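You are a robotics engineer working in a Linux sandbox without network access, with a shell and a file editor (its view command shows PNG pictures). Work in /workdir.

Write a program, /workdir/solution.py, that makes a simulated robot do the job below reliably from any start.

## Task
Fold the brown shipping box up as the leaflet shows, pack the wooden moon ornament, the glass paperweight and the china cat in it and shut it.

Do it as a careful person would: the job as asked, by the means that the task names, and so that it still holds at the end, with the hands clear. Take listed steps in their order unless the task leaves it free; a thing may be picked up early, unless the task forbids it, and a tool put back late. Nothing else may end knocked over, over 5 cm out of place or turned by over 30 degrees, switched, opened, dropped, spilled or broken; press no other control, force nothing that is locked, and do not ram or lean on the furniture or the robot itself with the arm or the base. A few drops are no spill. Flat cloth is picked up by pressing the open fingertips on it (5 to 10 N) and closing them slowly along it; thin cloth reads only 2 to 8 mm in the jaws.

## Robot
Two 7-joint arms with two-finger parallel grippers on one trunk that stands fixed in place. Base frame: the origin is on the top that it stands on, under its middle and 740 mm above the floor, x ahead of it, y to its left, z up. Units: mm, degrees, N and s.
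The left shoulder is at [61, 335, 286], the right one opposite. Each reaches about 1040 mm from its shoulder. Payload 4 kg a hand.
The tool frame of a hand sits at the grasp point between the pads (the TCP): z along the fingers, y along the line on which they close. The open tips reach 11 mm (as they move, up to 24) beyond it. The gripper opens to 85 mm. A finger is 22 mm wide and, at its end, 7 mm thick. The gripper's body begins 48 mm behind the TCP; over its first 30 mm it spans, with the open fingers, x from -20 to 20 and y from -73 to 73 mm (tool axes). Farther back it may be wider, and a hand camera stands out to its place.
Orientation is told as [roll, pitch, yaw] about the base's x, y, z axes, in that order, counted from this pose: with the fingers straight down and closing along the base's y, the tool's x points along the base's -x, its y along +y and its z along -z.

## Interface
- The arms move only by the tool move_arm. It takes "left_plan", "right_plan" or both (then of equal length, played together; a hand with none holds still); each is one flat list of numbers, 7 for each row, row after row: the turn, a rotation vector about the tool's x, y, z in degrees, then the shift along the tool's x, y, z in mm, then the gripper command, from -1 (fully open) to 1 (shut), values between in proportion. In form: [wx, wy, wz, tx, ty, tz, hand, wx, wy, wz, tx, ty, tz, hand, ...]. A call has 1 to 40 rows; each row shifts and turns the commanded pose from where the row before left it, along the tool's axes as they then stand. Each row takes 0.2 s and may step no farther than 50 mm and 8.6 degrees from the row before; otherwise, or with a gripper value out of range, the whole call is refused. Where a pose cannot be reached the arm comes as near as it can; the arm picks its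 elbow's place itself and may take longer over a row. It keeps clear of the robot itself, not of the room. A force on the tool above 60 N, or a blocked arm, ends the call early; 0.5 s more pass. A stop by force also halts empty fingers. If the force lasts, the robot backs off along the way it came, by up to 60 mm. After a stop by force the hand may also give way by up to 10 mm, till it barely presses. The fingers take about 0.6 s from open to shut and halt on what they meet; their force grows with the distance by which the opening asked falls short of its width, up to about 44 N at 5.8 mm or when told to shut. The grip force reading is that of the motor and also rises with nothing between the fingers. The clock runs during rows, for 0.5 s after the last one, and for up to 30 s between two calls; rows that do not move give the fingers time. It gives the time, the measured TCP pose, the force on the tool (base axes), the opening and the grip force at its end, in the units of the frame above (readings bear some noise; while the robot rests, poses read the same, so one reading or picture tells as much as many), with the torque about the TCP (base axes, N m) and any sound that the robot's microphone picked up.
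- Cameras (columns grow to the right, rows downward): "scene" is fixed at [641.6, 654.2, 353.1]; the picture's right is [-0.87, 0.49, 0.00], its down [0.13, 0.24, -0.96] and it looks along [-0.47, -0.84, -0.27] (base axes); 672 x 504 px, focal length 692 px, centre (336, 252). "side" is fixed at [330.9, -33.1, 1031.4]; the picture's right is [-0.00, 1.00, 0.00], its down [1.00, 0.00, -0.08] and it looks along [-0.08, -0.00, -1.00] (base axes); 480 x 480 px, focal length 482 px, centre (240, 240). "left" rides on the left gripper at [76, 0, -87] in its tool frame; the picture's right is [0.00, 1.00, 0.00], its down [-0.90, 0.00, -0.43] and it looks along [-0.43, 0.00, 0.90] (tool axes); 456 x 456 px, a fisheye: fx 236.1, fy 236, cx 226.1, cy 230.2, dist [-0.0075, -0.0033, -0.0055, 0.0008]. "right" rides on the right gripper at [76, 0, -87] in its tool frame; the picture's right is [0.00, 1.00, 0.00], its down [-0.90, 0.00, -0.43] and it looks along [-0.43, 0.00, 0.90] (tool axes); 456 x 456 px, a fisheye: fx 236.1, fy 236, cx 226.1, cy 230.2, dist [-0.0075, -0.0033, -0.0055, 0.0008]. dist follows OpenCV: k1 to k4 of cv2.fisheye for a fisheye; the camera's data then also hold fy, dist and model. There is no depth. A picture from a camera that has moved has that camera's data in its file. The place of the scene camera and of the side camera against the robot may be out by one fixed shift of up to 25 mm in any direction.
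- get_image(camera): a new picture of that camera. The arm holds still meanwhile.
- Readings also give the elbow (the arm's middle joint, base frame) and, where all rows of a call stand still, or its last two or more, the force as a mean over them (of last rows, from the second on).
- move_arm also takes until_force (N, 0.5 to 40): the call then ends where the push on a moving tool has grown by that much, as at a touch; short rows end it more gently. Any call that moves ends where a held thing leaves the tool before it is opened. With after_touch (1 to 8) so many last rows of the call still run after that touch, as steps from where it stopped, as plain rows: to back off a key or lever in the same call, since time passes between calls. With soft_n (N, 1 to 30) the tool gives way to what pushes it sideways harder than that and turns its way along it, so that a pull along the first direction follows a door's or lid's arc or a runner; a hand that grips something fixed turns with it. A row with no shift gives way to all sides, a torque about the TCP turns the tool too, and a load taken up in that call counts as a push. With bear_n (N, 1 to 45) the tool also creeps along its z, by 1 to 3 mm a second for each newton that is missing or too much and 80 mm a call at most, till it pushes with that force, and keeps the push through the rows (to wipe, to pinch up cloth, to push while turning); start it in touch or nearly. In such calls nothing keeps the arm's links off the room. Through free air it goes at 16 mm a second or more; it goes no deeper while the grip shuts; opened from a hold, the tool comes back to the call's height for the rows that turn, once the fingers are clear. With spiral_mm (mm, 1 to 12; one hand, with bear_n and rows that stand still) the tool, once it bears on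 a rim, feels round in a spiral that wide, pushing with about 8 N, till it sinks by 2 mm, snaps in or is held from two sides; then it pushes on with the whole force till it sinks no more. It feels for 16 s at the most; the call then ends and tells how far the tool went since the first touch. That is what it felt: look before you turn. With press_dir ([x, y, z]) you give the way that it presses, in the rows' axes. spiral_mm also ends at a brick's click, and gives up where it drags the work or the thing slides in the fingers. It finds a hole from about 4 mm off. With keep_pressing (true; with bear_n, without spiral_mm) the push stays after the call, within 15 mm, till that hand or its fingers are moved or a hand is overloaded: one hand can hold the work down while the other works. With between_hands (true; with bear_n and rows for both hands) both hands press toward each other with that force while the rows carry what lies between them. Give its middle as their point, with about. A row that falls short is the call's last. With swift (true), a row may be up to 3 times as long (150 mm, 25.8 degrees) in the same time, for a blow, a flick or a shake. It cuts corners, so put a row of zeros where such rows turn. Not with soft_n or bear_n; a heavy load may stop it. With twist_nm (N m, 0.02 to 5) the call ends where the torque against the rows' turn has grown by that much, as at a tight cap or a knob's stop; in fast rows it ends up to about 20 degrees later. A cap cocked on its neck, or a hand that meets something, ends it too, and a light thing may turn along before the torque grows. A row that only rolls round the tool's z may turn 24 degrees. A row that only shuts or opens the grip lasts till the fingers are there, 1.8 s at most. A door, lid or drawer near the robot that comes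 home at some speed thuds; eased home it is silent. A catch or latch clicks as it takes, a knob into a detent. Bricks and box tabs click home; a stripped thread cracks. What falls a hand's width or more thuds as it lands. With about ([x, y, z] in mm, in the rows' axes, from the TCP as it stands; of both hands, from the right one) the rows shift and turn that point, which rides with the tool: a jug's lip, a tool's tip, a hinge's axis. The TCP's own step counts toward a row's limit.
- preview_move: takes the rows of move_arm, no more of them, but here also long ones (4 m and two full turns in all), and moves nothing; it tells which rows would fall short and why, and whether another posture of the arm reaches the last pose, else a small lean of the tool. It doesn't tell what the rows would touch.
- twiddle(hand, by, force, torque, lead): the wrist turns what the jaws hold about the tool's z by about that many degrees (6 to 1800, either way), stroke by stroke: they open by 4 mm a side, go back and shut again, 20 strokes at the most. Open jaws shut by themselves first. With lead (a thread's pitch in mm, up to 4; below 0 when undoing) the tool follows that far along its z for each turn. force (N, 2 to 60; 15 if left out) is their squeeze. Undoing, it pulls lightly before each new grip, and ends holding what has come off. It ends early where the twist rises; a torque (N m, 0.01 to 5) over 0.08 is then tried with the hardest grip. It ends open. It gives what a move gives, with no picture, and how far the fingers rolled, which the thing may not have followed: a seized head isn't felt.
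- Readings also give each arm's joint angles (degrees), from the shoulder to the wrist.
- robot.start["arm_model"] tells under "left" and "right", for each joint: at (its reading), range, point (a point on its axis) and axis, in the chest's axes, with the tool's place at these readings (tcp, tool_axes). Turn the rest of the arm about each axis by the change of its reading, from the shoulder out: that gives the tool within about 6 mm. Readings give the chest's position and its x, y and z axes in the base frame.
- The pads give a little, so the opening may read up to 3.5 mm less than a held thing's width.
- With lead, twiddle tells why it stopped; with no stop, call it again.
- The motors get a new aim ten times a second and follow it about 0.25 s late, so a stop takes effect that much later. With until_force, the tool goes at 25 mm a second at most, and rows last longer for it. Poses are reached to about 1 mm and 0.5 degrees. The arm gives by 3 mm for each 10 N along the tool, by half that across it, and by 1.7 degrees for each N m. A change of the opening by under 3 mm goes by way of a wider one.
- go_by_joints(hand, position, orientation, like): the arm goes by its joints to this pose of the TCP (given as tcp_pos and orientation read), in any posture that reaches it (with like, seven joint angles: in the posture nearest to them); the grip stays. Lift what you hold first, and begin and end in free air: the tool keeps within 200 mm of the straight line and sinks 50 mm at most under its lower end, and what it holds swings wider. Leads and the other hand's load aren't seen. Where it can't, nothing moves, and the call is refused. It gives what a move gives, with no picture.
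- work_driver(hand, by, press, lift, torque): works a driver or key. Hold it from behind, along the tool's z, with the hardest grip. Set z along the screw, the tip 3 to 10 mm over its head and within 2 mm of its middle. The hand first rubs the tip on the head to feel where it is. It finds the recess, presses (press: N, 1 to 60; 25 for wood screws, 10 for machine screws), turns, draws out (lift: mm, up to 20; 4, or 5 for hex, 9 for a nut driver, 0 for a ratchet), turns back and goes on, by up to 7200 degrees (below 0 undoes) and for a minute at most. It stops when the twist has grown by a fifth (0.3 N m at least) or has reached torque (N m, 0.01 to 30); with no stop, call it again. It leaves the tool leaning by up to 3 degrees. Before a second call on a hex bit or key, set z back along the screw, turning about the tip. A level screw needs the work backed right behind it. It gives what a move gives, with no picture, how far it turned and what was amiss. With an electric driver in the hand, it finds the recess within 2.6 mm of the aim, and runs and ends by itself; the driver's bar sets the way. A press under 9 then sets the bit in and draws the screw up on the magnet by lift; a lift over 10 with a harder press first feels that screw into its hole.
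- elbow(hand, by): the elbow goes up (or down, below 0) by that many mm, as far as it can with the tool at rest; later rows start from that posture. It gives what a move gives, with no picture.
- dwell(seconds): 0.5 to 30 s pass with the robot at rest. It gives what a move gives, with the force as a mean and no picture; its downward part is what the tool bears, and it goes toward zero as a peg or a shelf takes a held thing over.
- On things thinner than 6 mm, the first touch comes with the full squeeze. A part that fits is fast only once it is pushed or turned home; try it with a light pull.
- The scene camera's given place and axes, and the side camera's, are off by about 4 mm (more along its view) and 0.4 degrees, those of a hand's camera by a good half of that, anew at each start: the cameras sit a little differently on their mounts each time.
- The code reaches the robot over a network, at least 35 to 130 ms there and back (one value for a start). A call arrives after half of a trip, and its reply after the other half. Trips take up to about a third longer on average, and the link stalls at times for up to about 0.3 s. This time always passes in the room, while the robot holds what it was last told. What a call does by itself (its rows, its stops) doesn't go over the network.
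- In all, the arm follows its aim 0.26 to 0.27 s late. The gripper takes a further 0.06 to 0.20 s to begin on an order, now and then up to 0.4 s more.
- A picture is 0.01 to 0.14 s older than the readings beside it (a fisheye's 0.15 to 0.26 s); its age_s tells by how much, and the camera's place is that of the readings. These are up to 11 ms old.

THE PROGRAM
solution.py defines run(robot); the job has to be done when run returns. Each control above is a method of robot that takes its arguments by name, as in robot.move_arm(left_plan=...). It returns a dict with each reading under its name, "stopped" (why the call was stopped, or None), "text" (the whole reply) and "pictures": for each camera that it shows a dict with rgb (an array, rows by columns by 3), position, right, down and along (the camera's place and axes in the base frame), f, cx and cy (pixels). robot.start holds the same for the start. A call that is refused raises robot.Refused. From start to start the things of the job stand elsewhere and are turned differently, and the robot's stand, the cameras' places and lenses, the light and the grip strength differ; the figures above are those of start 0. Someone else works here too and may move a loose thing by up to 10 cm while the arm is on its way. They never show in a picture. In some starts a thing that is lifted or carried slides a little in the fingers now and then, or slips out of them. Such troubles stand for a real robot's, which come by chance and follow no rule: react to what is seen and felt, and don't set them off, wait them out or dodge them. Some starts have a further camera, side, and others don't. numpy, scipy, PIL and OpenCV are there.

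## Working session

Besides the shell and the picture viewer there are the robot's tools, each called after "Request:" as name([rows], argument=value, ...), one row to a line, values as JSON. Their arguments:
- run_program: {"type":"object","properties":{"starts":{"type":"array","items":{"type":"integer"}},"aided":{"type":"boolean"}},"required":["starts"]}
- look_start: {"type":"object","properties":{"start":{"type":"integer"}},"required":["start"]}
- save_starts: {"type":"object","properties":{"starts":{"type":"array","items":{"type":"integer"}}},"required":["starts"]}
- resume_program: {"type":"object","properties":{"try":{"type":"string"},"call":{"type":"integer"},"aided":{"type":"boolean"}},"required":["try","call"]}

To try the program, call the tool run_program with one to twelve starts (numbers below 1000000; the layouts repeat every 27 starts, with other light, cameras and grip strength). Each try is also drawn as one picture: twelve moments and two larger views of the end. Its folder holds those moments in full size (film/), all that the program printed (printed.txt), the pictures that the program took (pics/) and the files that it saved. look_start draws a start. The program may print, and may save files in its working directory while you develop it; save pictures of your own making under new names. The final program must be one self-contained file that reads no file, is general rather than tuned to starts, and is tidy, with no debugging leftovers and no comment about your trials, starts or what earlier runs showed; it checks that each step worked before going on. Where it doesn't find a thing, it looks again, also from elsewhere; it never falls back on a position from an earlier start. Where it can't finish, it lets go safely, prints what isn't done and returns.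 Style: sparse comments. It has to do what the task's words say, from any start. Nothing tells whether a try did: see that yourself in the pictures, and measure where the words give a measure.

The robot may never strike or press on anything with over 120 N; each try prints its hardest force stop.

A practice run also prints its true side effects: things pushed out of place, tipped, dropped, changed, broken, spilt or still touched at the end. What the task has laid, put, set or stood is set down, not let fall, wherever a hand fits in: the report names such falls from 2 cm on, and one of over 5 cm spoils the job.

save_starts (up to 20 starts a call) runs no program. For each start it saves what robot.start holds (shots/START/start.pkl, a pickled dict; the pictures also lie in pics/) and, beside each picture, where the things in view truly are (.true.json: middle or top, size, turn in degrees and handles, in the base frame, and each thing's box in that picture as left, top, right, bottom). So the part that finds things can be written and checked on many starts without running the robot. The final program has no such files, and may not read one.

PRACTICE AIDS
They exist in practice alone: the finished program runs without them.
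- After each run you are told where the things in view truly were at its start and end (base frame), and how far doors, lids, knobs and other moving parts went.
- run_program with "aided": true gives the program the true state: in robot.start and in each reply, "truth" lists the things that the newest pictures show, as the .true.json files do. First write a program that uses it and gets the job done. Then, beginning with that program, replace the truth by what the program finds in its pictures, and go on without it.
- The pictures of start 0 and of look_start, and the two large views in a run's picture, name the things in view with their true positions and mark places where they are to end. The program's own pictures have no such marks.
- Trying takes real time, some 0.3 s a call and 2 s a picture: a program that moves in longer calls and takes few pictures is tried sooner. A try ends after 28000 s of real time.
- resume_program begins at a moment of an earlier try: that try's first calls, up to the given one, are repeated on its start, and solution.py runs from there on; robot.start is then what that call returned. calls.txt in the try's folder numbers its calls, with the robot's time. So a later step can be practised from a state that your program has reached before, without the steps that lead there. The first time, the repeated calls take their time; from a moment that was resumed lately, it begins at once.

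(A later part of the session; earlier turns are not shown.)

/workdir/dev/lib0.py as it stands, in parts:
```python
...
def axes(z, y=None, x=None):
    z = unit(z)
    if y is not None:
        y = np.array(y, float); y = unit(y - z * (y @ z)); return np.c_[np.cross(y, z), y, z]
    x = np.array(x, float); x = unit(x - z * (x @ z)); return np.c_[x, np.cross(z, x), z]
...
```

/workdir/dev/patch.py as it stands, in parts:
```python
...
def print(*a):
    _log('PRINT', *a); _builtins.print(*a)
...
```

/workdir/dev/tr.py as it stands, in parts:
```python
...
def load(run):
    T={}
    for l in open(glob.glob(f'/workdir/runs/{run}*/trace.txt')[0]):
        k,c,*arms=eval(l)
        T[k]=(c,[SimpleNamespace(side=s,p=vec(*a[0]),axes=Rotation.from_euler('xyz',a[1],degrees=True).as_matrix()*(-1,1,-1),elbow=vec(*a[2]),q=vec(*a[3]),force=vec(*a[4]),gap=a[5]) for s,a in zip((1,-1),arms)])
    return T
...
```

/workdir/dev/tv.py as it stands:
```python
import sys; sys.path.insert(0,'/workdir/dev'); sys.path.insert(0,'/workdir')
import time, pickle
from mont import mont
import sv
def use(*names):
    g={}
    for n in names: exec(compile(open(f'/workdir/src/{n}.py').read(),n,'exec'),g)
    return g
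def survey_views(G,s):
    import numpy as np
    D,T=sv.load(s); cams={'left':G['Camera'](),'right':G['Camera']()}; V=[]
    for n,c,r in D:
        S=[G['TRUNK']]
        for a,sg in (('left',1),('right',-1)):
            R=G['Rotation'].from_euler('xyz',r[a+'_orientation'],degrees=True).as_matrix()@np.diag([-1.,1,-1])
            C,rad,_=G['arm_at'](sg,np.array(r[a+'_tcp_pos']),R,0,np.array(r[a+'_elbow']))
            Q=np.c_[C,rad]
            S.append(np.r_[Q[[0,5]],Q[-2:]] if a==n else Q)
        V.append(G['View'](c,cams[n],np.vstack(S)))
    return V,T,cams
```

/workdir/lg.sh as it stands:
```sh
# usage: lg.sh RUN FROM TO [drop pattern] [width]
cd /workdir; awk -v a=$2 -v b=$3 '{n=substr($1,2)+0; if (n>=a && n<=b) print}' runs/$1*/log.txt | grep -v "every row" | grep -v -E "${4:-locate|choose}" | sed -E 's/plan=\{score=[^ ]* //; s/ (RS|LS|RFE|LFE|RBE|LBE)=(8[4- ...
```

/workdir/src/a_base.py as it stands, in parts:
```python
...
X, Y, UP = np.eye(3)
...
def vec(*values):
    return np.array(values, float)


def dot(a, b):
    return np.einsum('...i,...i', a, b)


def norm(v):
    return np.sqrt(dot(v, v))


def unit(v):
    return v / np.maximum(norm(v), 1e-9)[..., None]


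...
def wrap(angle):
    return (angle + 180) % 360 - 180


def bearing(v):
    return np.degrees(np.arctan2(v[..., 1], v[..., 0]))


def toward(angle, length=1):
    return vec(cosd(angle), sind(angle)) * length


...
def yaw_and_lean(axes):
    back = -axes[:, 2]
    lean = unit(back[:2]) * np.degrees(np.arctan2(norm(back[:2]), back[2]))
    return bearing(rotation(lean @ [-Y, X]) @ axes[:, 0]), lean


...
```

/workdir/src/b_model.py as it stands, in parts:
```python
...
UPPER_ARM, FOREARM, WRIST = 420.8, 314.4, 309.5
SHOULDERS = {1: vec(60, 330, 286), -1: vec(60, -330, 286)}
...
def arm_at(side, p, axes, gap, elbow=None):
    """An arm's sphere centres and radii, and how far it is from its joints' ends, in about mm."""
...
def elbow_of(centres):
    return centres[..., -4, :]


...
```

Request:
run_program(starts=[62,77,74,55,59,73], aided=true)

```text
start 62: the program ran to its end; ended at 1157 s after 615 calls; force stops 0; side effects: none; picture: runs/070_start62/film.png
truly, at the start (base frame, mm): brown shipping box middle [30.0, 165.0, 2.0], turned 175.0 degrees; wooden moon ornament middle [168.0, -156.0, 14.0], turned -3.0 degrees; brown shipping box inside top [30.0, 163.0, 3.0], turned 175.0 degrees; glass paperweight middle [27.0, -187.0, 16.0], turned 34.0 degrees; china cat middle [242.0, -130.0, 14.0], turned -100.0 degrees; leaflet middle [376.0, 149.0, 133.0], turned -100.0 degrees; brown shipping box left front ear middle [160.0, 255.0, 2.0], turned to -0.0 degrees (shut 90.0, open 0.0); leaflet middle [424.0, -610.0, 133.0], turned -90.0 degrees; brown shipping box left side middle [151.0, 154.0, 2.0], turned to 0.0 degrees (shut 90.0, open 0.0)
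truly, at the end (base frame, mm): brown shipping box middle [424.0, -214.0, 2.0], turned 90.0 degrees; wooden moon ornament middle [237.0, 602.0, 14.0], turned 1.0 degrees; brown shipping box inside top [422.0, -214.0, 3.0], turned 90.0 degrees; glass paperweight middle [-32.0, 629.0, 16.0], turned 27.0 degrees; china cat middle [331.0, 508.0, 14.0], turned -94.0 degrees; leaflet middle [376.0, 149.0, 133.0], turned -100.0 degrees; brown shipping box lid flap middle [178.0, -212.0, 75.0], turned to 95.1 degrees (shut 90.0, open 0.0); brown shipping box right lid wing middle [239.0, -106.0, 45.0], turned to 46.7 degrees (shut 90.0, open 0.0); brown shipping box right back ear middle [350.0, -139.0, 24.0], turned to 86.7 degrees (shut 90.0, open 0.0); brown shipping box lid middle [236.0, -212.0, 33.0], turned to 15.3 degrees (shut 90.0, open 0.0); brown shipping box right side middle [425.0, -115.0, 24.0], turned to 89.6 degrees (shut 90.0, open 0.0); brown shipping box left back ear middle [348.0, -286.0, 24.0], turned to 85.6 degrees (shut 90.0, open 0.0); brown shipping box back wall middle [325.0, -213.0, 4.0], turned to 6.2 degrees (shut 90.0, open 0.0); brown shipping box wall top middle [498.0, -214.0, 47.0], turned to 82.1 degrees (shut 90.0, open 0.0); brown shipping box left lid wing middle [237.0, -319.0, 45.0], turned to 45.2 degrees (shut 90.0, open 0.0); brown shipping box inner wall middle [494.0, -214.0, 25.0], turned to 96.9 degrees (shut 90.0, open 0.0)
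truly, parts that move: brown shipping box left front ear turns from 90 (shut) to 0 (open) degrees: -0 at the start, -58.6 to 165.5 on the way, 89.6 at the end; brown shipping box left side turns from 90 (shut) to 0 (open) degrees: 0 at the start, 0 to 154.5 on the way, 90.6 at the end; brown shipping box left back ear turns from 90 (shut) to 0 (open) degrees: 0 at the start, -58.6 to 149.7 on the way, 85.6 at the end; brown shipping box left lid wing turns from 90 (shut) to 0 (open) degrees: 0 at the start, 0 to 93.4 on the way, 45.2 at the end; brown shipping box lid flap turns from 90 (shut) to 0 (open) degrees: 0 at the start, 0 to 172 on the way, 95.1 at the end; brown shipping box lid turns from 90 (shut) to 0 (open) degrees: 0 at the start, -0.9 to 15.3 on the way, 15.3 at the end; brown shipping box back wall turns from 90 (shut) to 0 (open) degrees: -0 at the start, -0.3 to 27.9 on the way, 6.2 at the end; brown shipping box right lid wing turns from 90 (shut) to 0 (open) degrees: 0 at the start, 0 to 88.9 on the way, 46.7 at the end
While creasing the flap: a pose was out of reach.
While raising the back: there is no free way for the hands.
Stopped, as repeated tries failed. Not done: raising the back, packing the wooden moon ornament, packing the glass paperweight, packing the china cat, creasing the lid, tucking the wings in, shutting the lid.

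start 77: the program ran to its end; ended at 1194 s after 924 calls; force stops 0; side effects: none; picture: runs/070_start77/film.png
truly, at the start (base frame, mm): brown shipping box middle [10.0, 166.0, 2.0], turned -173.0 degrees; wooden moon ornament middle [216.0, -253.0, 14.0], turned -92.0 degrees; brown shipping box inside top [10.0, 164.0, 3.0], turned -173.0 degrees; glass paperweight middle [237.0, -141.0, 16.0], turned 67.0 degrees; china cat middle [77.0, -180.0, 14.0], turned 15.0 degrees; leaflet middle [359.0, 133.0, 133.0], turned -87.0 degrees; brown shipping box left back ear middle [142.0, 82.0, 2.0], turned to 0.0 degrees (shut 90.0, open 0.0); brown shipping box left side middle [131.0, 180.0, 2.0], turned to 0.0 degrees (shut 90.0, open 0.0); brown shipping box left lid wing middle [144.0, -16.0, 2.0], turned to 0.0 degrees (shut 90.0, open 0.0); brown shipping box left front ear middle [118.0, 281.0, 2.0], turned to -0.0 degrees (shut 90.0, open 0.0); leaflet middle [424.0, -610.0, 133.0], turned -90.0 degrees
truly, at the end (base frame, mm): brown shipping box middle [116.0, -136.0, 2.0], turned 59.0 degrees; wooden moon ornament middle [276.0, 565.0, 14.0], turned -136.0 degrees; brown shipping box inside top [114.0, -135.0, 3.0], turned 59.0 degrees; glass paperweight middle [388.0, 601.0, 16.0], turned 160.0 degrees; china cat middle [180.0, 631.0, 14.0], turned 38.0 degrees; leaflet middle [359.0, 133.0, 133.0], turned -87.0 degrees; brown shipping box inner wall middle [223.0, -201.0, 51.0], turned to 3.0 degrees (shut 90.0, open 0.0); brown shipping box wall top middle [216.0, -197.0, 27.0], turned to 40.2 degrees (shut 90.0, open 0.0); brown shipping box right front ear middle [212.0, -112.0, 24.0], turned to 95.9 degrees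 (shut 90.0, open 0.0); brown shipping box front wall middle [198.0, -186.0, 13.0], turned to 29.0 degrees (shut 90.0, open 0.0); brown shipping box left front ear middle [139.0, -233.0, 24.0], turned to 96.9 degrees (shut 90.0, open 0.0); brown shipping box right side middle [167.0, -51.0, 24.0], turned to 89.6 degrees (shut 90.0, open 0.0); brown shipping box left side middle [65.0, -221.0, 24.0], turned to 90.0 degrees (shut 90.0, open 0.0); brown shipping box right back ear middle [89.0, -33.0, 24.0], turned to 83.2 degrees (shut 90.0, open 0.0)
truly, parts that move: brown shipping box left back ear turns from 90 (shut) to 0 (open) degrees: 0 at the start, -52.1 to 150.7 on the way, 86.3 at the end; brown shipping box left side turns from 90 (shut) to 0 (open) degrees: 0 at the start, 0 to 152.6 on the way, 90 at the end; brown shipping box left lid wing turns from 90 (shut) to 0 (open) degrees: 0 at the start, 0 to 0.1 on the way, 0.1 at the end; brown shipping box left front ear turns from 90 (shut) to 0 (open) degrees: -0 at the start, -52.1 to 168.9 on the way, 96.9 at the end; brown shipping box lid flap turns from 90 (shut) to 0 (open) degrees: 0 at the start, 0 to 0 on the way, 0 at the end; brown shipping box lid turns from 90 (shut) to 0 (open) degrees: 0 at the start, -0.3 to 0.1 on the way, -0.1 at the end; brown shipping box inner wall turns from 90 (shut) to 0 (open) degrees: 0 at the start, 0 to 14.9 on the way, 3 at the end; brown shipping box wall top turns from 90 (shut) to 0 (open) degrees: -0 at the start, -0.2 to 73.3 on the way, 40.2 at the end
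While setting the wooden moon ornament aside: it was moved.
Before rolling the front over: a pose was out of reach.
Before rolling the front over: a pose was out of reach.
Before rolling the front over: a pose was out of reach.
Before rolling the front over: a pose was out of reach.
Before rolling the front over: a pose was out of reach.
Stopped, as repeated tries failed. Not done: rolling the front over, locking the front, creasing the right wing, creasing the left wing, creasing the flap, raising the back, packing the wooden moon ornament, packing the glass paperweight, packing the china cat, creasing the lid, tucking the wings in, shutting the lid.

start 74: the program ran to its end; ended at 1183 s after 616 calls; force stops 1, the hardest at 60 N; side effects: none; picture: runs/070_start74/film.png
truly, at the start (base frame, mm): brown shipping box middle [57.0, 163.0, 2.0], turned -176.0 degrees; wooden moon ornament middle [94.0, -236.0, 14.0], turned 22.0 degrees; brown shipping box inside top [57.0, 162.0, 3.0], turned -176.0 degrees; glass paperweight middle [225.0, -214.0, 16.0], turned -108.0 degrees; china cat middle [1.0, -201.0, 14.0], turned 54.0 degrees; leaflet middle [432.0, 99.0, 133.0], turned -80.0 degrees; leaflet middle [474.0, -660.0, 133.0], turned -90.0 degrees; tall tower middle [275.0, -595.0, 39.0], turned -90.0 degrees; wide tower middle [195.0, -520.0, 47.0], turned -90.0 degrees; short tower middle [195.0, -595.0, 28.0], turned -90.0 degrees; model tree middle [115.0, -520.0, 22.0], turned -90.0 degrees; large dome middle [115.0, -595.0, 30.0], turned -90.0 degrees; large dome middle [115.0, -670.0, 30.0], turned -90.0 degrees
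truly, at the end (base frame, mm): brown shipping box middle [220.0, -131.0, 2.0], turned 129.0 degrees; wooden moon ornament middle [269.0, -164.0, 17.0], turned 129.0 degrees; brown shipping box inside top [219.0, -133.0, 3.0], turned 129.0 degrees; glass paperweight middle [199.0, -77.0, 19.0], turned 152.0 degrees; china cat middle [198.0, -149.0, 17.0], turned -125.0 degrees; leaflet middle [432.0, 99.0, 133.0], turned -80.0 degrees; brown shipping box wall top middle [278.0, -85.0, 47.0], turned to 85.2 degrees (shut 90.0, open 0.0); brown shipping box left front ear middle [322.0, -140.0, 24.0], turned to 89.6 degrees (shut 90.0, open 0.0); brown shipping box lid middle [217.0, -134.0, 43.0], turned to 92.4 degrees (shut 90.0, open 0.0); brown shipping box left lid wing middle [278.0, -207.0, 26.0], turned to 87.6 degrees (shut 90.0, open 0.0); brown shipping box left side middle [283.0, -209.0, 24.0], turned to 89.8 degrees (shut 90.0, open 0.0); brown shipping box inner wall middle [275.0, -88.0, 25.0], turned to 93.9 degrees (shut 90.0, open 0.0); brown shipping box front wall middle [280.0, -83.0, 24.0], turned to 89.4 degrees (shut 90.0, open 0.0); brown shipping box lid flap middle [269.0, -92.0, 22.0], turned to 100.3 degrees (shut 90.0, open 0.0); brown shipping box left back ear middle [210.0, -235.0, 24.0], turned to 90.0 degrees (shut 90.0, open 0.0); brown shipping box back wall middle [161.0, -179.0, 24.0], turned to 90.5 degrees (shut 90.0, open 0.0)
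truly, parts that move: brown shipping box left side turns from 90 (shut) to 0 (open) degrees: 0 at the start, 0 to 151.9 on the way, 89.8 at the end; brown shipping box left front ear turns from 90 (shut) to 0 (open) degrees: -0 at the start, -49.7 to 149.5 on the way, 89.6 at the end; brown shipping box left back ear turns from 90 (shut) to 0 (open) degrees: 0 at the start, -49.6 to 152.6 on the way, 90 at the end; brown shipping box left lid wing turns from 90 (shut) to 0 (open) degrees: 0 at the start, 0 to 93.1 on the way, 87.6 at the end; brown shipping box lid flap turns from 90 (shut) to 0 (open) degrees: 0 at the start, -0.1 to 171 on the way, 100.3 at the end; brown shipping box back wall turns from 90 (shut) to 0 (open) degrees: -0 at the start, -1.4 to 90.5 on the way, 90.5 at the end; brown shipping box lid turns from 90 (shut) to 0 (open) degrees: 0 at the start, -0.8 to 92.4 on the way, 92.4 at the end; brown shipping box right side turns from 90 (shut) to 0 (open) degrees: 0 at the start, 0 to 157.3 on the way, 90 at the end
While folding the left side up: stopped in row 7 (left hand): the force on the tool passed its limit at 60 N (the readings are from after the stop); the commanded pose is now the measured one.
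The box is folded, packed and shut.

start 55: the program ran to its end; ended at 997 s after 569 calls; force stops 0; side effects: none; picture: runs/070_start55/film.png
truly, at the start (base frame, mm): brown shipping box middle [178.0, -163.0, 2.0], turned 7.0 degrees; wooden moon ornament middle [281.0, 380.0, 14.0], turned 143.0 degrees; brown shipping box inside top [178.0, -161.0, 3.0], turned 7.0 degrees; glass paperweight middle [90.0, 206.0, 16.0], turned 151.0 degrees; china cat middle [184.0, 238.0, 14.0], turned -65.0 degrees; brown shipping box right back ear middle [286.0, -50.0, 2.0], turned to 0.0 degrees (shut 90.0, open 0.0); brown shipping box right side middle [299.0, -148.0, 2.0], turned to 0.0 degrees (shut 90.0, open 0.0); brown shipping box right lid wing middle [265.0, 45.0, 2.0], turned to 0.0 degrees (shut 90.0, open 0.0); brown shipping box right front ear middle [312.0, -249.0, 2.0], turned to -0.0 degrees (shut 90.0, open 0.0); small dome middle [265.0, 595.0, 26.0], turned 90.0 degrees; model tree middle [185.0, 520.0, 22.0], turned 90.0 degrees; brown shipping box back wall middle [166.0, -65.0, 2.0], turned to -0.0 degrees (shut 90.0, open 0.0); small dome middle [265.0, 670.0, 26.0], turned 90.0 degrees; brown shipping box lid middle [154.0, 29.0, 2.0], turned to 0.0 degrees (shut 90.0, open 0.0); large dome middle [185.0, 595.0, 30.0], turned 90.0 degrees; brown shipping box front wall middle [191.0, -262.0, 2.0], turned to -0.0 degrees (shut 90.0, open 0.0)
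truly, at the end (base frame, mm): brown shipping box middle [253.0, -155.0, 2.0], turned -16.0 degrees; wooden moon ornament middle [194.0, -156.0, 17.0], turned 74.0 degrees; brown shipping box inside top [253.0, -153.0, 3.0], turned -16.0 degrees; glass paperweight middle [305.0, -185.0, 19.0], turned 146.0 degrees; china cat middle [259.0, -120.0, 17.0], turned -20.0 degrees; brown shipping box lid middle [254.0, -150.0, 43.0], turned to 92.3 degrees (shut 90.0, open 0.0); brown shipping box wall top middle [233.0, -225.0, 46.0], turned to 94.2 degrees (shut 90.0, open 0.0); brown shipping box right lid wing middle [345.0, -178.0, 26.0], turned to 87.6 degrees (shut 90.0, open 0.0); brown shipping box right side middle [348.0, -181.0, 24.0], turned to 89.9 degrees (shut 90.0, open 0.0); brown shipping box right back ear middle [343.0, -104.0, 24.0], turned to 90.0 degrees (shut 90.0, open 0.0); brown shipping box right front ear middle [301.0, -244.0, 24.0], turned to 89.6 degrees (shut 90.0, open 0.0); brown shipping box back wall middle [273.0, -81.0, 24.0], turned to 90.5 degrees (shut 90.0, open 0.0); brown shipping box inner wall middle [234.0, -222.0, 24.0], turned to 84.8 degrees (shut 90.0, open 0.0); brown shipping box lid flap middle [235.0, -216.0, 22.0], turned to 97.5 degrees (shut 90.0, open 0.0); brown shipping box front wall middle [232.0, -229.0, 24.0], turned to 89.4 degrees (shut 90.0, open 0.0); brown shipping box left back ear middle [201.0, -64.0, 24.0], turned to 90.0 degrees (shut 90.0, open 0.0)
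truly, parts that move: brown shipping box right back ear turns from 90 (shut) to 0 (open) degrees: 0 at the start, -61.9 to 158.7 on the way, 90 at the end; brown shipping box right side turns from 90 (shut) to 0 (open) degrees: 0 at the start, 0 to 155.4 on the way, 89.9 at the end; brown shipping box right lid wing turns from 90 (shut) to 0 (open) degrees: 0 at the start, 0 to 97.3 on the way, 87.6 at the end; brown shipping box right front ear turns from 90 (shut) to 0 (open) degrees: -0 at the start, -61.9 to 157.6 on the way, 89.6 at the end; brown shipping box back wall turns from 90 (shut) to 0 (open) degrees: -0 at the start, -0.6 to 90.6 on the way, 90.5 at the end; brown shipping box lid turns from 90 (shut) to 0 (open) degrees: 0 at the start, -0.9 to 92.3 on the way, 92.3 at the end; brown shipping box front wall turns from 90 (shut) to 0 (open) degrees: -0 at the start, -0.1 to 90.6 on the way, 89.4 at the end; brown shipping box wall top turns from 90 (shut) to 0 (open) degrees: -0 at the start, -0.3 to 126.8 on the way, 94.2 at the end
While locking the front: the inner wall jammed.
While creasing the flap: the hand felt nothing where it should have.
While packing the glass paperweight: it was moved.
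The box is folded, packed and shut.

start 59: the program ran to its end; ended at 1009 s after 647 calls; force stops 0; side effects: none; picture: runs/070_start59/film.png
truly, at the start (base frame, mm): brown shipping box middle [116.0, -145.0, 2.0], turned -179.0 degrees; wooden moon ornament middle [244.0, -515.0, 14.0], turned -164.0 degrees; brown shipping box inside top [116.0, -147.0, 3.0], turned -179.0 degrees; glass paperweight middle [32.0, -686.0, 16.0], turned -61.0 degrees; china cat middle [43.0, -596.0, 14.0], turned -55.0 degrees; brown shipping box left front ear middle [236.0, -41.0, 2.0], turned to -0.0 degrees (shut 90.0, open 0.0); brown shipping box left side middle [238.0, -143.0, 2.0], turned to 0.0 degrees (shut 90.0, open 0.0); leaflet middle [461.0, -280.0, 133.0], turned -102.0 degrees; brown shipping box left back ear middle [239.0, -242.0, 2.0], turned to 0.0 degrees (shut 90.0, open 0.0); brown shipping box front wall middle [115.0, -46.0, 2.0], turned to -0.0 degrees (shut 90.0, open 0.0); brown shipping box wall top middle [114.0, -20.0, 2.0], turned to -0.0 degrees (shut 90.0, open 0.0); brown shipping box inner wall middle [114.0, 6.0, 2.0], turned to 0.0 degrees (shut 90.0, open 0.0); wide tower middle [195.0, -820.0, 47.0], turned -90.0 degrees; tall tower middle [275.0, -895.0, 39.0], turned -90.0 degrees; leaflet middle [474.0, -960.0, 133.0], turned -90.0 degrees; brown shipping box back wall middle [117.0, -244.0, 2.0], turned to -0.0 degrees (shut 90.0, open 0.0)
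truly, at the end (base frame, mm): brown shipping box middle [317.0, 98.0, 2.0], turned -60.0 degrees; wooden moon ornament middle [239.0, -516.0, 14.0], turned -160.0 degrees; brown shipping box inside top [318.0, 99.0, 3.0], turned -60.0 degrees; glass paperweight middle [32.0, -686.0, 16.0], turned -61.0 degrees; china cat middle [43.0, -596.0, 14.0], turned -55.0 degrees; brown shipping box lid flap middle [491.0, 199.0, 141.0], turned to 95.8 degrees (shut 90.0, open 0.0); brown shipping box left lid wing middle [399.0, 268.0, 92.0], turned to 48.1 degrees (shut 90.0, open 0.0); brown shipping box lid middle [457.0, 179.0, 80.0], turned to 0.4 degrees (shut 90.0, open 0.0); leaflet middle [461.0, -280.0, 133.0], turned -102.0 degrees; brown shipping box right lid wing middle [505.0, 84.0, 92.0], turned to 46.7 degrees (shut 90.0, open 0.0); brown shipping box left back ear middle [344.0, 198.0, 24.0], turned to 88.5 degrees (shut 90.0, open 0.0); brown shipping box wall top middle [253.0, 61.0, 47.0], turned to 87.3 degrees (shut 90.0, open 0.0); brown shipping box left side middle [267.0, 184.0, 24.0], turned to 90.2 degrees (shut 90.0, open 0.0); brown shipping box back wall middle [398.0, 145.0, 17.0], turned to 42.4 degrees (shut 90.0, open 0.0); brown shipping box left front ear middle [218.0, 122.0, 24.0], turned to 89.6 degrees (shut 90.0, open 0.0); brown shipping box inner wall middle [256.0, 63.0, 25.0], turned to 91.7 degrees (shut 90.0, open 0.0)
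truly, parts that move: brown shipping box left front ear turns from 90 (shut) to 0 (open) degrees: -0 at the start, -62.2 to 152.2 on the way, 89.6 at the end; brown shipping box left side turns from 90 (shut) to 0 (open) degrees: 0 at the start, 0 to 155.6 on the way, 90.2 at the end; brown shipping box left back ear turns from 90 (shut) to 0 (open) degrees: 0 at the start, -62.2 to 153.8 on the way, 88.5 at the end; brown shipping box front wall turns from 90 (shut) to 0 (open) degrees: -0 at the start, -0 to 90.7 on the way, 89.4 at the end; brown shipping box wall top turns from 90 (shut) to 0 (open) degrees: -0 at the start, -0.2 to 94.2 on the way, 87.3 at the end; brown shipping box inner wall turns from 90 (shut) to 0 (open) degrees: 0 at the start, 0 to 108.7 on the way, 91.7 at the end; brown shipping box back wall turns from 90 (shut) to 0 (open) degrees: -0 at the start, -0.7 to 88.9 on the way, 42.4 at the end; brown shipping box left lid wing turns from 90 (shut) to 0 (open) degrees: 0 at the start, 0 to 90.7 on the way, 48.1 at the end
Before creasing the flap: stopped in row 29 (left hand): the arm was blocked (upper arm on something outside); the commanded pose is now the measured one.
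Before creasing the flap: stopped in row 9 (left hand): the arm was blocked (upper arm on something outside); the commanded pose is now the measured one.
While packing the wooden moon ornament: there is no free way for the hands.
While packing the wooden moon ornament: there is no free way for the hands.
While packing the wooden moon ornament: there is no free way for the hands.
While packing the wooden moon ornament: there is no free way for the hands.
While packing the wooden moon ornament: there is no free way for the hands.
Stopped, as repeated tries failed. Not done: packing the wooden moon ornament, packing the glass paperweight, packing the china cat, creasing the lid, tucking the wings in, shutting the lid.

start 73: the program ran to its end; ended at 1097 s after 593 calls; force stops 0; side effects: none; picture: runs/070_start73/film.png
truly, at the start (base frame, mm): brown shipping box middle [107.0, -170.0, 2.0], turned 167.0 degrees; wooden moon ornament middle [119.0, -602.0, 14.0], turned 57.0 degrees; brown shipping box inside top [107.0, -172.0, 3.0], turned 167.0 degrees; glass paperweight middle [28.0, -689.0, 16.0], turned -34.0 degrees; china cat middle [231.0, -551.0, 14.0], turned -31.0 degrees; leaflet middle [403.0, -212.0, 133.0], turned -93.0 degrees; brown shipping box left front ear middle [248.0, -97.0, 2.0], turned to -0.0 degrees (shut 90.0, open 0.0); brown shipping box left side middle [226.0, -196.0, 2.0], turned to 0.0 degrees (shut 90.0, open 0.0)
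truly, at the end (base frame, mm): brown shipping box middle [396.0, 147.0, 2.0], turned 81.0 degrees; wooden moon ornament middle [404.0, 87.0, 17.0], turned -10.0 degrees; brown shipping box inside top [395.0, 147.0, 3.0], turned 81.0 degrees; glass paperweight middle [423.0, 202.0, 19.0], turned 32.0 degrees; china cat middle [369.0, 153.0, 17.0], turned 166.0 degrees; brown shipping box lid flap middle [259.0, 168.0, 172.0], turned to 96.2 degrees (shut 90.0, open 0.0); brown shipping box lid middle [265.0, 167.0, 101.0], turned to 25.0 degrees (shut 90.0, open 0.0); brown shipping box right lid wing middle [294.0, 267.0, 109.0], turned to 59.6 degrees (shut 90.0, open 0.0); brown shipping box left lid wing middle [260.0, 61.0, 108.0], turned to 47.4 degrees (shut 90.0, open 0.0); leaflet middle [407.0, -214.0, 133.0], turned -94.0 degrees; brown shipping box right back ear middle [336.0, 231.0, 24.0], turned to 90.5 degrees (shut 90.0, open 0.0); brown shipping box back wall middle [305.0, 161.0, 18.0], turned to 45.3 degrees (shut 90.0, open 0.0); brown shipping box wall top middle [469.0, 135.0, 46.0], turned to 93.1 degrees (shut 90.0, open 0.0); brown shipping box left back ear middle [312.0, 86.0, 24.0], turned to 89.4 degrees (shut 90.0, open 0.0); brown shipping box right side middle [412.0, 245.0, 24.0], turned to 89.7 degrees (shut 90.0, open 0.0); brown shipping box left side middle [381.0, 49.0, 24.0], turned to 90.3 degrees (shut 90.0, open 0.0)
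truly, parts that move: brown shipping box left front ear turns from 90 (shut) to 0 (open) degrees: -0 at the start, -56.5 to 154.4 on the way, 89.6 at the end; brown shipping box left side turns from 90 (shut) to 0 (open) degrees: 0 at the start, 0 to 153.9 on the way, 90.3 at the end; brown shipping box left back ear turns from 90 (shut) to 0 (open) degrees: 0 at the start, -56.5 to 156.4 on the way, 89.4 at the end; brown shipping box left lid wing turns from 90 (shut) to 0 (open) degrees: 0 at the start, 0 to 89.4 on the way, 47.4 at the end; brown shipping box front wall turns from 90 (shut) to 0 (open) degrees: -0 at the start, -0 to 90.6 on the way, 89.4 at the end; brown shipping box wall top turns from 90 (shut) to 0 (open) degrees: -0 at the start, -0.2 to 95.4 on the way, 93.1 at the end; brown shipping box inner wall turns from 90 (shut) to 0 (open) degrees: 0 at the start, 0 to 108.8 on the way, 86 at the end; brown shipping box back wall turns from 90 (shut) to 0 (open) degrees: -0 at the start, -0.4 to 90.6 on the way, 45.3 at the end
While tucking the wings in: stopped in row 16 (left hand): the arm was blocked (upper arm on something outside); the commanded pose is now the measured one.
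Before shutting the lid: the box is not where it was.
The box is folded, packed and shut.
```

```bash
cd /workdir; sh lg.sh 070_start73 500 600 "xxx" 210 | grep -v -E "sight|grasp|carry| set " | tail -42
```

```text
#548 1010s locate box=[360 166 77.3 FW=88 WT=69 IW=93 BW=48 LID=26 FL=99 RW=37 LW=49] share=0.98 TRUE [360 166 77.0 FW=89 WT=93 IW=86 BW=91 LID=26 FL=96 RW=40 LW=46]
#548 1010s choose scores=(-527,0,-15100,-14798,-10147,-9780,-6574,-6035,-5189,-4768,-2723,-2328,-3794,-3186,-5008,-4457,-5131,-4615,-5587,-4995) 
#548 1010s locate box=[360 166 77.3 FW=88 WT=69 IW=93 BW=48 LID=26 FL=97 RW=36 LW=48] share=0.98 TRUE [360 166 77.0 FW=89 WT=93 IW=86 BW=91 LID=26 FL=96 RW=40 LW=46]
#548 1010s DONE lid [360 166 77.3 FW=88 WT=69 IW=93 BW=48 LID=26 FL=97 RW=36 LW=48] TRUE [360 166 77.0 FW=89 WT=93 IW=86 BW=91 LID=26 FL=96 RW=40 LW=46]
#548 1010s options step=tucking the wings in least=0 now=0 best=() 
#548 1010s plan step=tucking the wings in margin=13.2 side=1 work={across=1 yaw=180 tilt=-16} help={across=-1 yaw=0 tilt=16}} 
#552 1019s locate box=[360 165 77.1 LS=94 FW=86 WT=69 IW=93 BW=47 LID=26 FL=97 RW=39 LW=50] share=0.85 TRUE [360 166 77.0 FW=89 WT=93 IW=86 BW=48 LID=26 FL=96 RW=40 LW=46]
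#554 1022s tuck at=(47,26,139,-1,-20,3) forces=((-0,-0,-0),(0,-0,-1)) TRUE [360 166 77.0 FW=89 WT=93 IW=86 BW=48 LID=26 FL=96 RW=40 LW=46]
#555 1025s tuck at=(47,26,92,15,-20,3) forces=((6,-0,-0),(-7,0,1)) TRUE [362 171 80.0 FW=89 WT=93 IW=86 BW=46 LID=28 FL=96 RW=93 LW=83]
#556 1026s tuck at=(47,26,92,17,-20,14) forces=((6,0,1),(-5,0,-1)) TRUE [364 173 80.0 FW=89 WT=93 IW=86 BW=46 LID=28 FL=96 RW=98 LW=77]
#557 1028s tuck at=(47,26,92,17,-20,14) forces=((6,0,1),(-6,-0,-1)) TRUE [364 173 80.0 FW=89 WT=93 IW=86 BW=46 LID=28 FL=96 RW=98 LW=77]
#558 1029s tuck at=(47,26,92,17,-20,14) forces=((6,0,1),(-6,-0,-1)) TRUE [364 173 80.0 FW=89 WT=93 IW=86 BW=46 LID=28 FL=96 RW=99 LW=77]
#559 1034s STOP stopped in row 16 (left hand): the arm was blocked (upper arm on something outside); the commanded pose is now the measured one
#559 1034s PRINT While tucking the wings in: stopped in row 16 (left hand): the arm was blocked (upper arm on something outside); the commanded pose is now the measured one.
#562 1035s locate box=[365 167 82.7 FW=82 WT=68 IW=93 BW=47 LID=26 FL=97 RW=39 LW=50] share=0.27 TRUE [370 167 83.0 FW=89 WT=93 IW=86 BW=46 LID=43 FL=96 RW=94 LW=50]
#562 1035s choose scores=(0,-8861,-61776,-63478) 
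#562 1035s locate box=[377 167 83.0 FW=96 WT=88 IW=90 BW=79 LID=52 FL=94 RW=88 LW=88] share=0.89 TRUE [370 167 83.0 FW=89 WT=93 IW=86 BW=46 LID=43 FL=96 RW=94 LW=50]
#562 1035s DONE tucking the wings in [377 167 83.0 FW=96 WT=88 IW=90 BW=79 LID=52 FL=94 RW=88 LW=88] TRUE [370 167 83.0 FW=89 WT=93 IW=86 BW=46 LID=43 FL=96 RW=94 LW=50]
#562 1035s options step=shutting the lid least=0 now=0 best=() 
#562 1035s plan step=shutting the lid margin=20.0 side=1 work={x=0 yaw=180 tilt=0} help={spot=0}} 
#566 1046s locate box=[368 158 79.4 FW=96 WT=88 IW=90 BW=86 LID=59 FL=94 RW=88 LW=89] share=0.14 TRUE [396 147 81.0 FW=89 WT=93 IW=86 BW=46 LID=25 FL=96 RW=60 LW=50]
#566 1046s PRINT Before shutting the lid: the box is not where it was.
#570 1051s locate box=[401 147 81.0 FW=94 WT=88 IW=90 BW=88 LID=61 FL=100 RW=88 LW=87] share=0.63 TRUE [396 147 81.0 FW=89 WT=93 IW=86 BW=45 LID=25 FL=96 RW=60 LW=47]
#570 1051s options step=shutting the lid least=0 now=0 best=() 
#570 1051s plan step=shutting the lid margin=20.0 side=1 work={x=0 yaw=0 tilt=0} help={spot=0}} 
#574 1062s locate box=[404 147 81.0 FW=95 WT=87 IW=90 BW=91 LID=64 FL=100 RW=88 LW=87] share=0.53 TRUE [396 147 81.0 FW=89 WT=93 IW=86 BW=45 LID=25 FL=96 RW=60 LW=47]
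#577 1066s shut at=(-76,82) force=(1,0,-0) TRUE [396 147 81.0 FW=89 WT=93 IW=86 BW=45 LID=25 FL=96 RW=60 LW=47]
#578 1068s shut at=(-56,78) force=(0,0,0) TRUE [396 147 81.0 FW=89 WT=93 IW=86 BW=45 LID=25 FL=96 RW=60 LW=47]
#579 1070s shut at=(-53,70) force=(0,-0,-0) TRUE [396 147 81.0 FW=89 WT=93 IW=86 BW=45 LID=25 FL=96 RW=60 LW=47]
#580 1071s shut at=(-53,61) force=(-0,-0,-0) TRUE [396 147 81.0 FW=89 WT=93 IW=86 BW=45 LID=25 FL=96 RW=60 LW=47]
#581 1073s shut at=(-60,85) force=(-0,0,0) TRUE [396 147 81.0 FW=89 WT=93 IW=86 BW=45 LID=25 FL=96 RW=60 LW=47]
#582 1074s shut at=(-45,85) force=(-0,-0,-0) TRUE [396 147 81.0 FW=89 WT=93 IW=86 BW=45 LID=25 FL=96 RW=60 LW=47]
#583 1076s shut at=(-45,60) force=(0,0,-0) TRUE [396 147 81.0 FW=89 WT=93 IW=86 BW=45 LID=25 FL=96 RW=60 LW=47]
#584 1077s shut at=(-45,52) force=(-0,0,-0) TRUE [396 147 81.0 FW=89 WT=93 IW=86 BW=45 LID=25 FL=96 RW=60 LW=47]
#585 1078s shut at=(-45,47) force=(0,0,0) TRUE [396 147 81.0 FW=89 WT=93 IW=86 BW=45 LID=25 FL=96 RW=60 LW=47]
#586 1079s shut at=(-45,43) force=(-0,-0,-0) TRUE [396 147 81.0 FW=89 WT=93 IW=86 BW=45 LID=25 FL=96 RW=60 LW=47]
#591 1086s locate box=[404 150 80.9 RS=94 FW=95 WT=86 IW=90 BW=88 LID=87 FL=100 RW=88 LW=87] share=0.48 TRUE [396 147 81.0 FW=89 WT=93 IW=86 BW=45 LID=25 FL=96 RW=60 LW=47]
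#591 1086s choose scores=(-1818,0,-2955,-542) 
#591 1086s locate box=[403 150 80.7 RS=94 FW=93 WT=88 IW=90 BW=88 LID=87 FL=98 RW=88 LW=88] share=0.49 TRUE [396 147 81.0 FW=89 WT=93 IW=86 BW=45 LID=25 FL=96 RW=60 LW=47]
#591 1086s DONE shutting the lid [403 150 80.7 RS=94 FW=93 WT=88 IW=90 BW=88 LID=87 FL=98 RW=88 LW=88] TRUE [396 147 81.0 FW=89 WT=93 IW=86 BW=45 LID=25 FL=96 RW=60 LW=47]
#591 1086s PRINT The box is folded, packed and shut.
#593 1098s END TRUE [396 147 81.0 FW=89 WT=93 IW=86 BW=45 LID=25 FL=96 RW=60 LW=47] cpu 286
```

View /workdir/runs/070_start73/film.png

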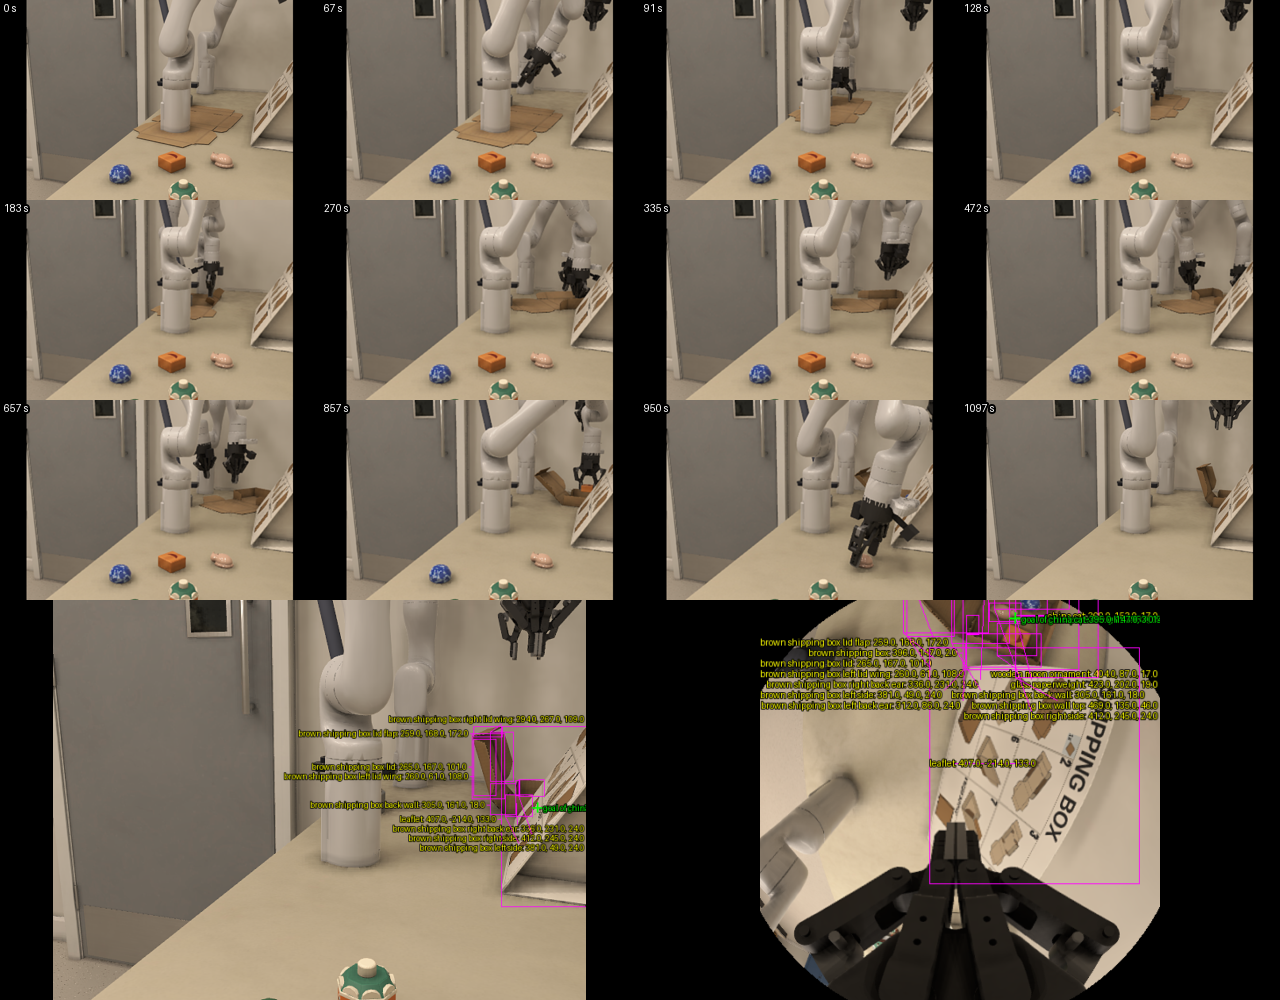

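```bash
cd /workdir; cat dev/tr.py; cd dev; python3 tr.py 070_start73 551 554 558 559 560; grep -n -E "STOP|PRINT" ../runs/070_start59/log.txt | cut -c1-140 | head -4; python3 - <<'EOF'
import pickle,numpy as np
for r in ('070_start73','070_start59'):
    D=pickle.load(open(f'/workdir/runs/{r}/room.pkl','rb')); T=D['things'].astype(float)*2-2*D['off']/2*1
    xs=np.arange(-250,700,10); ys=np.arange(-1000,1001,10)
    free=T[:,:,30]>0
    print(r,D['rear'],D['front'],'free y at z=300:',[ (x,ys[free[i]].min(),ys[free[i]].max()) for i,x in enumerate(xs) if x in(-100,100,300) and free[i].any()])
EOF
```

```text
"""python3 tr.py RUN CALL... : poses, model gaps at these calls"""
from tv import *
import glob
G=use('a_base','b_model'); globals().update(G)
np.set_printoptions(precision=0,suppress=True,linewidth=200)
NAMES=['tip','f1','f2','knuckle','cam']*2+['body','b110','b150','camera','w200','w255','wrist','fore1','fore2','fore3','elbow','up1','up2','up3']
def load(run):
    T={}
    for l in open(glob.glob(f'/workdir/runs/{run}*/trace.txt')[0]):
        k,c,*arms=eval(l)
        T[k]=(c,[SimpleNamespace(side=s,p=vec(*a[0]),axes=Rotation.from_euler('xyz',a[1],degrees=True).as_matrix()*(-1,1,-1),elbow=vec(*a[2]),q=vec(*a[3]),force=vec(*a[4]),gap=a[5]) for s,a in zip((1,-1),arms)])
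    return T
def pairs(arms,real=True,n=3):
    (A,a,_),(B,b,_)=[arm_at(x.side,x.p,x.axes,x.gap,x.elbow if real else None) for x in arms]
    D=norm(A[:,None]-B)-a[:,None]-b
    return ' '.join(f'{NAMES[i]}-{NAMES[j]} {D[i,j]:.0f}' for i,j in zip(*np.unravel_index(np.argsort(D,None)[:n],D.shape)))
if __name__=='__main__':
    T=load(sys.argv[1])
    for k in map(int,sys.argv[2:]):
        if k not in T: continue
        c,arms=T[k]; print(k,c,'real:',pairs(arms),'| top:',pairs(arms,False,1))
        for x in arms: print('   ',x.p,'yaw %.0f'%yaw_and_lean(x.axes)[0],yaw_and_lean(x.axes)[1],'F',x.force,'q',x.q,'elbow off',x.elbow-elbow_of(arm_at(x.side,x.p,x.axes,0)[0]))
554 move_arm real: camera-camera 116 camera-cam 154 cam-camera 155 | top: camera-camera 116
    [277. 342. 142.] yaw -102 [36. -5.] F [-1.  0. -0.] q [ -8.  31. -13. 114.   8.  72.  92.] elbow off [ 2. 40. -2.]
    [194.  48. 146.] yaw 77 [ 3. -4.] F [-0. -0. -0.] q [ 66.  23.  -1. 111.  -6.  44.  14.] elbow off [10. -2. -0.]
558 move_arm real: camera-camera 78 camera-cam 123 cam-camera 125 | top: camera-camera 78
    [285. 297. 145.] yaw -99 [37.  6.] F [0. 6. 1.] q [-10.  33. -14. 111.  -1.  74.  95.] elbow off [ 1. 44. -4.]
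    [222.  82. 147.] yaw 76 [  1. -14.] F [-1. -6. -1.] q [ 60.  22.  -4. 114. -10.  32.  20.] elbow off [14. -6. -1.]
559 move_arm real: camera-camera 81 camera-cam 127 cam-camera 127 | top: camera-camera 81
    [396. 274. 119.] yaw -101 [18.  9.] F [ 1.  4. -0.] q [ -6.  32. -10. 106.  -6.  60. 102.] elbow off [-0. 32. -1.]
    [331.  56. 116.] yaw 78 [-18. -10.] F [-2. -2.  2.] q [ 73.  27.  15. 117.  12.  19.   7.] elbow off [-27.  14.  -3.]
560 move_arm real: camera-camera 82 cam-camera 121 camera-cam 133 | top: camera-camera 82
    [396. 274. 119.] yaw -101 [18.  9.] F [1. 3. 0.] q [ -6.  32. -10. 106.  -5.  60. 102.] elbow off [ 0. 32. -2.]
    [331.  57. 133.] yaw 79 [-18. -10.] F [-1. -2.  0.] q [ 73.  25.  15. 116.  12.  22.   7.] elbow off [-25.  12.  -3.]
130:#330 629s STOP stopped in row 29 (left hand): the arm was blocked (upper arm on something outside); the commanded pose is now the measur
131:#330 629s PRINT Before creasing the flap: stopped in row 29 (left hand): the arm was blocked (upper arm on something outside); the comma
135:#336 643s STOP stopped in row 9 (left hand): the arm was blocked (upper arm on something outside); the commanded pose is now the measure
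136:#336 643s PRINT Before creasing the flap: stopped in row 9 (left hand): the arm was blocked (upper arm on something outside); the comman
070_start73 -70.0 625.0 free y at z=300: [(np.int64(-100), np.int64(-1000), np.int64(430)), (np.int64(100), np.int64(-1000), np.int64(430)), (np.int64(300), np.int64(-1000), np.int64(430))]
070_start59 -70.0 615.0 free y at z=300: [(np.int64(-100), np.int64(-1000), np.int64(440)), (np.int64(100), np.int64(-1000), np.int64(440)), (np.int64(300), np.int64(-1000), np.int64(440))]
```

```bash
cd /workdir/dev; sed -i "s/'elbow off',x.elbow/'elbow',x.elbow,'off',x.elbow/" tr.py; python3 tr.py 070_start73 559 | cut -c1-200; python3 tr.py 070_start59 325 326 327 328 329 330 331 332 333 334 335 336 | grep -v -E "^[0-9]" | awk 'NR%2==1' | cut -c1-200; sh ../lg.sh 070_start59 315 350 xxx 160 | grep -v choose
```

```text
559 move_arm real: camera-camera 81 camera-cam 127 cam-camera 127 | top: camera-camera 81
    [396. 274. 119.] yaw -101 [18.  9.] F [ 1.  4. -0.] q [ -6.  32. -10. 106.  -6.  60. 102.] elbow [281. 358. 643.] off [-0. 32. -1.]
    [331.  56. 116.] yaw 78 [-18. -10.] F [-2. -2.  2.] q [ 73.  27.  15. 117.  12.  19.   7.] elbow [ 123. -146.  657.] off [-27.  14.  -3.]
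    [475. 238.  46.] yaw 117 [-0. -0.] F [0. 1. 1.] q [  23.   38.   16.  111.  -17.   34. -114.] elbow [298. 234. 619.] off [-12. -41.  -2.]
    [475. 239. 135.] yaw 117 [-0. -0.] F [-1.  0. -0.] q [  27.   28.   20.  106.  -12.   48. -118.] elbow [242. 246. 654.] off [ -8. -42.  -5.]
    [478. 285. 141.] yaw -99 [-5. -2.] F [ 0. -0. -1.] q [ -9.  26. -23. 110.  20.  43.  72.] elbow [242. 361. 664.] off [12. 56. -6.]
    [329. 170. 354.] yaw -100 [-0. -0.] F [ 0. -0. -0.] q [ -3.   1. -34.  97.   1.  82.  69.] elbow [ 66. 339. 706.] off [ 5. 10. -1.]
    [548. 269. 159.] yaw -147 [-5. -3.] F [0. 0. 1.] q [ -7.  33. -24.  95.  21.  53. 121.] elbow [283. 364. 640.] off [ 14.  67. -10.]
#315 594s locate box=[311 101 297.3 RS=94 LBE=83 FW=87 WT=84 IW=91 LW=50] share=0.93 TRUE [314 100 -62.0 FW=89 WT=87 IW=92 LW=48]
#319 602s edge beyond=0.33 give=19.0 ground=0.91 force=19.8 
#328 615s locate box=[312 101 297.7 RS=94 LBE=83 FW=88 WT=83 IW=91 RW=46 LW=49] share=0.96 TRUE [315 100 -62.0 FW=89 WT=87 IW=92 RW=47 LW=48]
#328 615s locate box=[312 101 297.7 RS=94 LBE=83 FW=89 WT=82 IW=91 RW=46 LW=49] share=0.96 TRUE [315 100 -62.0 FW=89 WT=87 IW=92 RW=47 LW=48]
#328 615s DONE right wing [312 101 297.7 RS=94 LBE=83 FW=89 WT=82 IW=91 RW=46 LW=49] TRUE [315 100 -62.0 FW=89 WT=87 IW=92 RW=47 LW=48]
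#328 615s options step=flap least=0 now=0.83 best=() 
#328 615s plan step=flap margin=15.6 side=1 work={along=40 yaw=180 tilt=0} help={spot=(45,140) yaw=0 lean=(-0,-20)}} 
#330 629s STOP stopped in row 29 (left hand): the arm was blocked (upper arm on something outside); the commanded pose is now the measured one
#330 629s PRINT Before flap: stopped in row 29 (left hand): the arm was blocked (upper arm on something outside); the commanded pose is now the measured one.
#334 635s locate box=[313 100 297.9 RS=94 LBE=83 FW=90 WT=82 IW=91 RW=46 LW=48] share=0.98 TRUE [315 100 -62.0 FW=89 WT=87 IW=92 RW=47 LW=48]
#334 635s options step=flap least=0 now=1.6 best=() 
#334 635s plan step=flap margin=15.7 side=1 work={along=40 yaw=180 tilt=0} help={spot=(45,140) yaw=90 lean=(14,-14)}} 
#336 643s STOP stopped in row 9 (left hand): the arm was blocked (upper arm on something outside); the commanded pose is now the measured one
#336 643s PRINT Before flap: stopped in row 9 (left hand): the arm was blocked (upper arm on something outside); the commanded pose is now the measured one.
#340 647s locate box=[313 101 297.8 RS=94 LBE=83 FW=90 WT=81 IW=91 RW=47 LW=48] share=0.98 TRUE [315 100 -62.0 FW=89 WT=87 IW=92 RW=47 LW=48]
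#340 647s options step=flap least=0 now=3.8 best=() 
#340 647s plan step=flap margin=15.7 side=1 work={along=40 yaw=180 tilt=0} help={spot=(45,140) yaw=90 lean=(14,-14)}} 
#345 656s locate box=[314 99 297.8 RS=94 LBE=83 FW=90 WT=81 IW=91 RW=43 LW=47] share=0.96 TRUE [315 100 -62.0 FW=89 WT=87 IW=92 RW=47 LW=48]
```

```bash
cd /workdir/dev; cat > sw.py <<'EOF'
from tr import *
rows=[]
for d in sorted(glob.glob('/workdir/runs/06[89]*')+glob.glob('/workdir/runs/07*')):
    T=load(d.split('/')[-1]); last={}
    for k,(c,arms) in T.items():
        for x in arms:
            if x.side in last and norm(x.p-last[x.side])<25: continue
            last[x.side]=x.p
            sh=SHOULDERS[x.side]; w=x.p-WRIST*x.axes[:,2]; out=unit(w-sh); across=unit(np.cross(UP,out))
            top=elbow_of(arm_at(x.side,x.p,x.axes,0)[0]); head=bearing(w-sh)
            yaw,lean=yaw_and_lean(x.axes)
            rows.append([x.side,(x.elbow-top)@across,dot(top-sh,vec(*toward(head),0)),head,wrap(yaw-head),lean@across[:2],lean@toward(head),*x.q,c=='elbow'])
R=np.array(rows); np.save('/tmp/sw.npy',R); np.set_printoptions(precision=2,suppress=True)
for s in (1,-1):
    r=R[R[:,0]==s]; print(s,len(r),'offset pct',np.percentile(r[:,1],[1,5,25,50,75,95,99]))
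    for name,F in (('plain',np.c_[np.ones(len(r)),r[:,3:7]]),('scaled',np.c_[np.ones(len(r)),r[:,3:7]]*r[:,2:3]/200),('both',np.c_[np.c_[np.ones(len(r)),r[:,3:7]]*r[:,2:3]/200,np.ones(len(r)),r[:,3:7]])):
        co=np.linalg.lstsq(F,r[:,1],rcond=None)[0]; print('  ',name,co,'res',np.percentile(r[:,1]-F@co,[1,5,25,75,95,99]))
ims=[]
for s in (1,-1):
    r=R[R[:,0]==s]
    for j,lo,hi in ((2,-150,400),(3,-180,180),(4,-180,180),(5,-50,50)):
        im=np.full((300,380,3),255,np.uint8); x=np.clip((r[:,j]-lo)/(hi-lo)*380,0,379).astype(int); y=np.clip(150-r[:,1],0,299).astype(int)
        im[150]=180; im[:,int(-lo/(hi-lo)*380)]=180; im[y,x]=0; im[:,0]=(255,0,0); ims.append(im)
cv2.imwrite('/workdir/m1.png',np.vstack([np.hstack(ims[:4]),np.hstack(ims[4:])]))
EOF
python3 sw.py
```

```text
1 1959 offset pct [-236.79  -91.64  -40.07    3.76   41.47   80.04  149.96]
   plain [ 6.2   0.05 -0.32  1.81 -1.01] res [-215.15  -80.62  -27.2    37.86   82.92  145.3 ]
   scaled [ 5.5   0.03 -0.29  1.61 -0.79] res [-224.01  -84.84  -27.04   35.83   82.31  144.48]
   both [ 1.03 -0.15 -0.03  0.12  1.08  5.45  0.19 -0.3   1.57 -2.01] res [-207.29  -83.1   -27.35   36.67   86.69  150.26]
-1 1822 offset pct [-265.15 -109.65  -38.61   -4.59   26.29   66.34  120.82]
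   plain [-10.53  -0.02  -0.32   0.52   0.57] res [-236.29  -84.69  -20.82   30.68   65.85  128.81]
   scaled [ 5.37 -0.17 -0.24  0.62  0.32] res [-265.27  -97.71  -25.07   24.52   59.69  123.25]
   both [ 31.68  -0.27  -0.01   1.25  -0.61 -31.12   0.1   -0.27  -0.7    1.32] res [-218.14  -97.23  -24.52   34.11   66.62  126.22]
```

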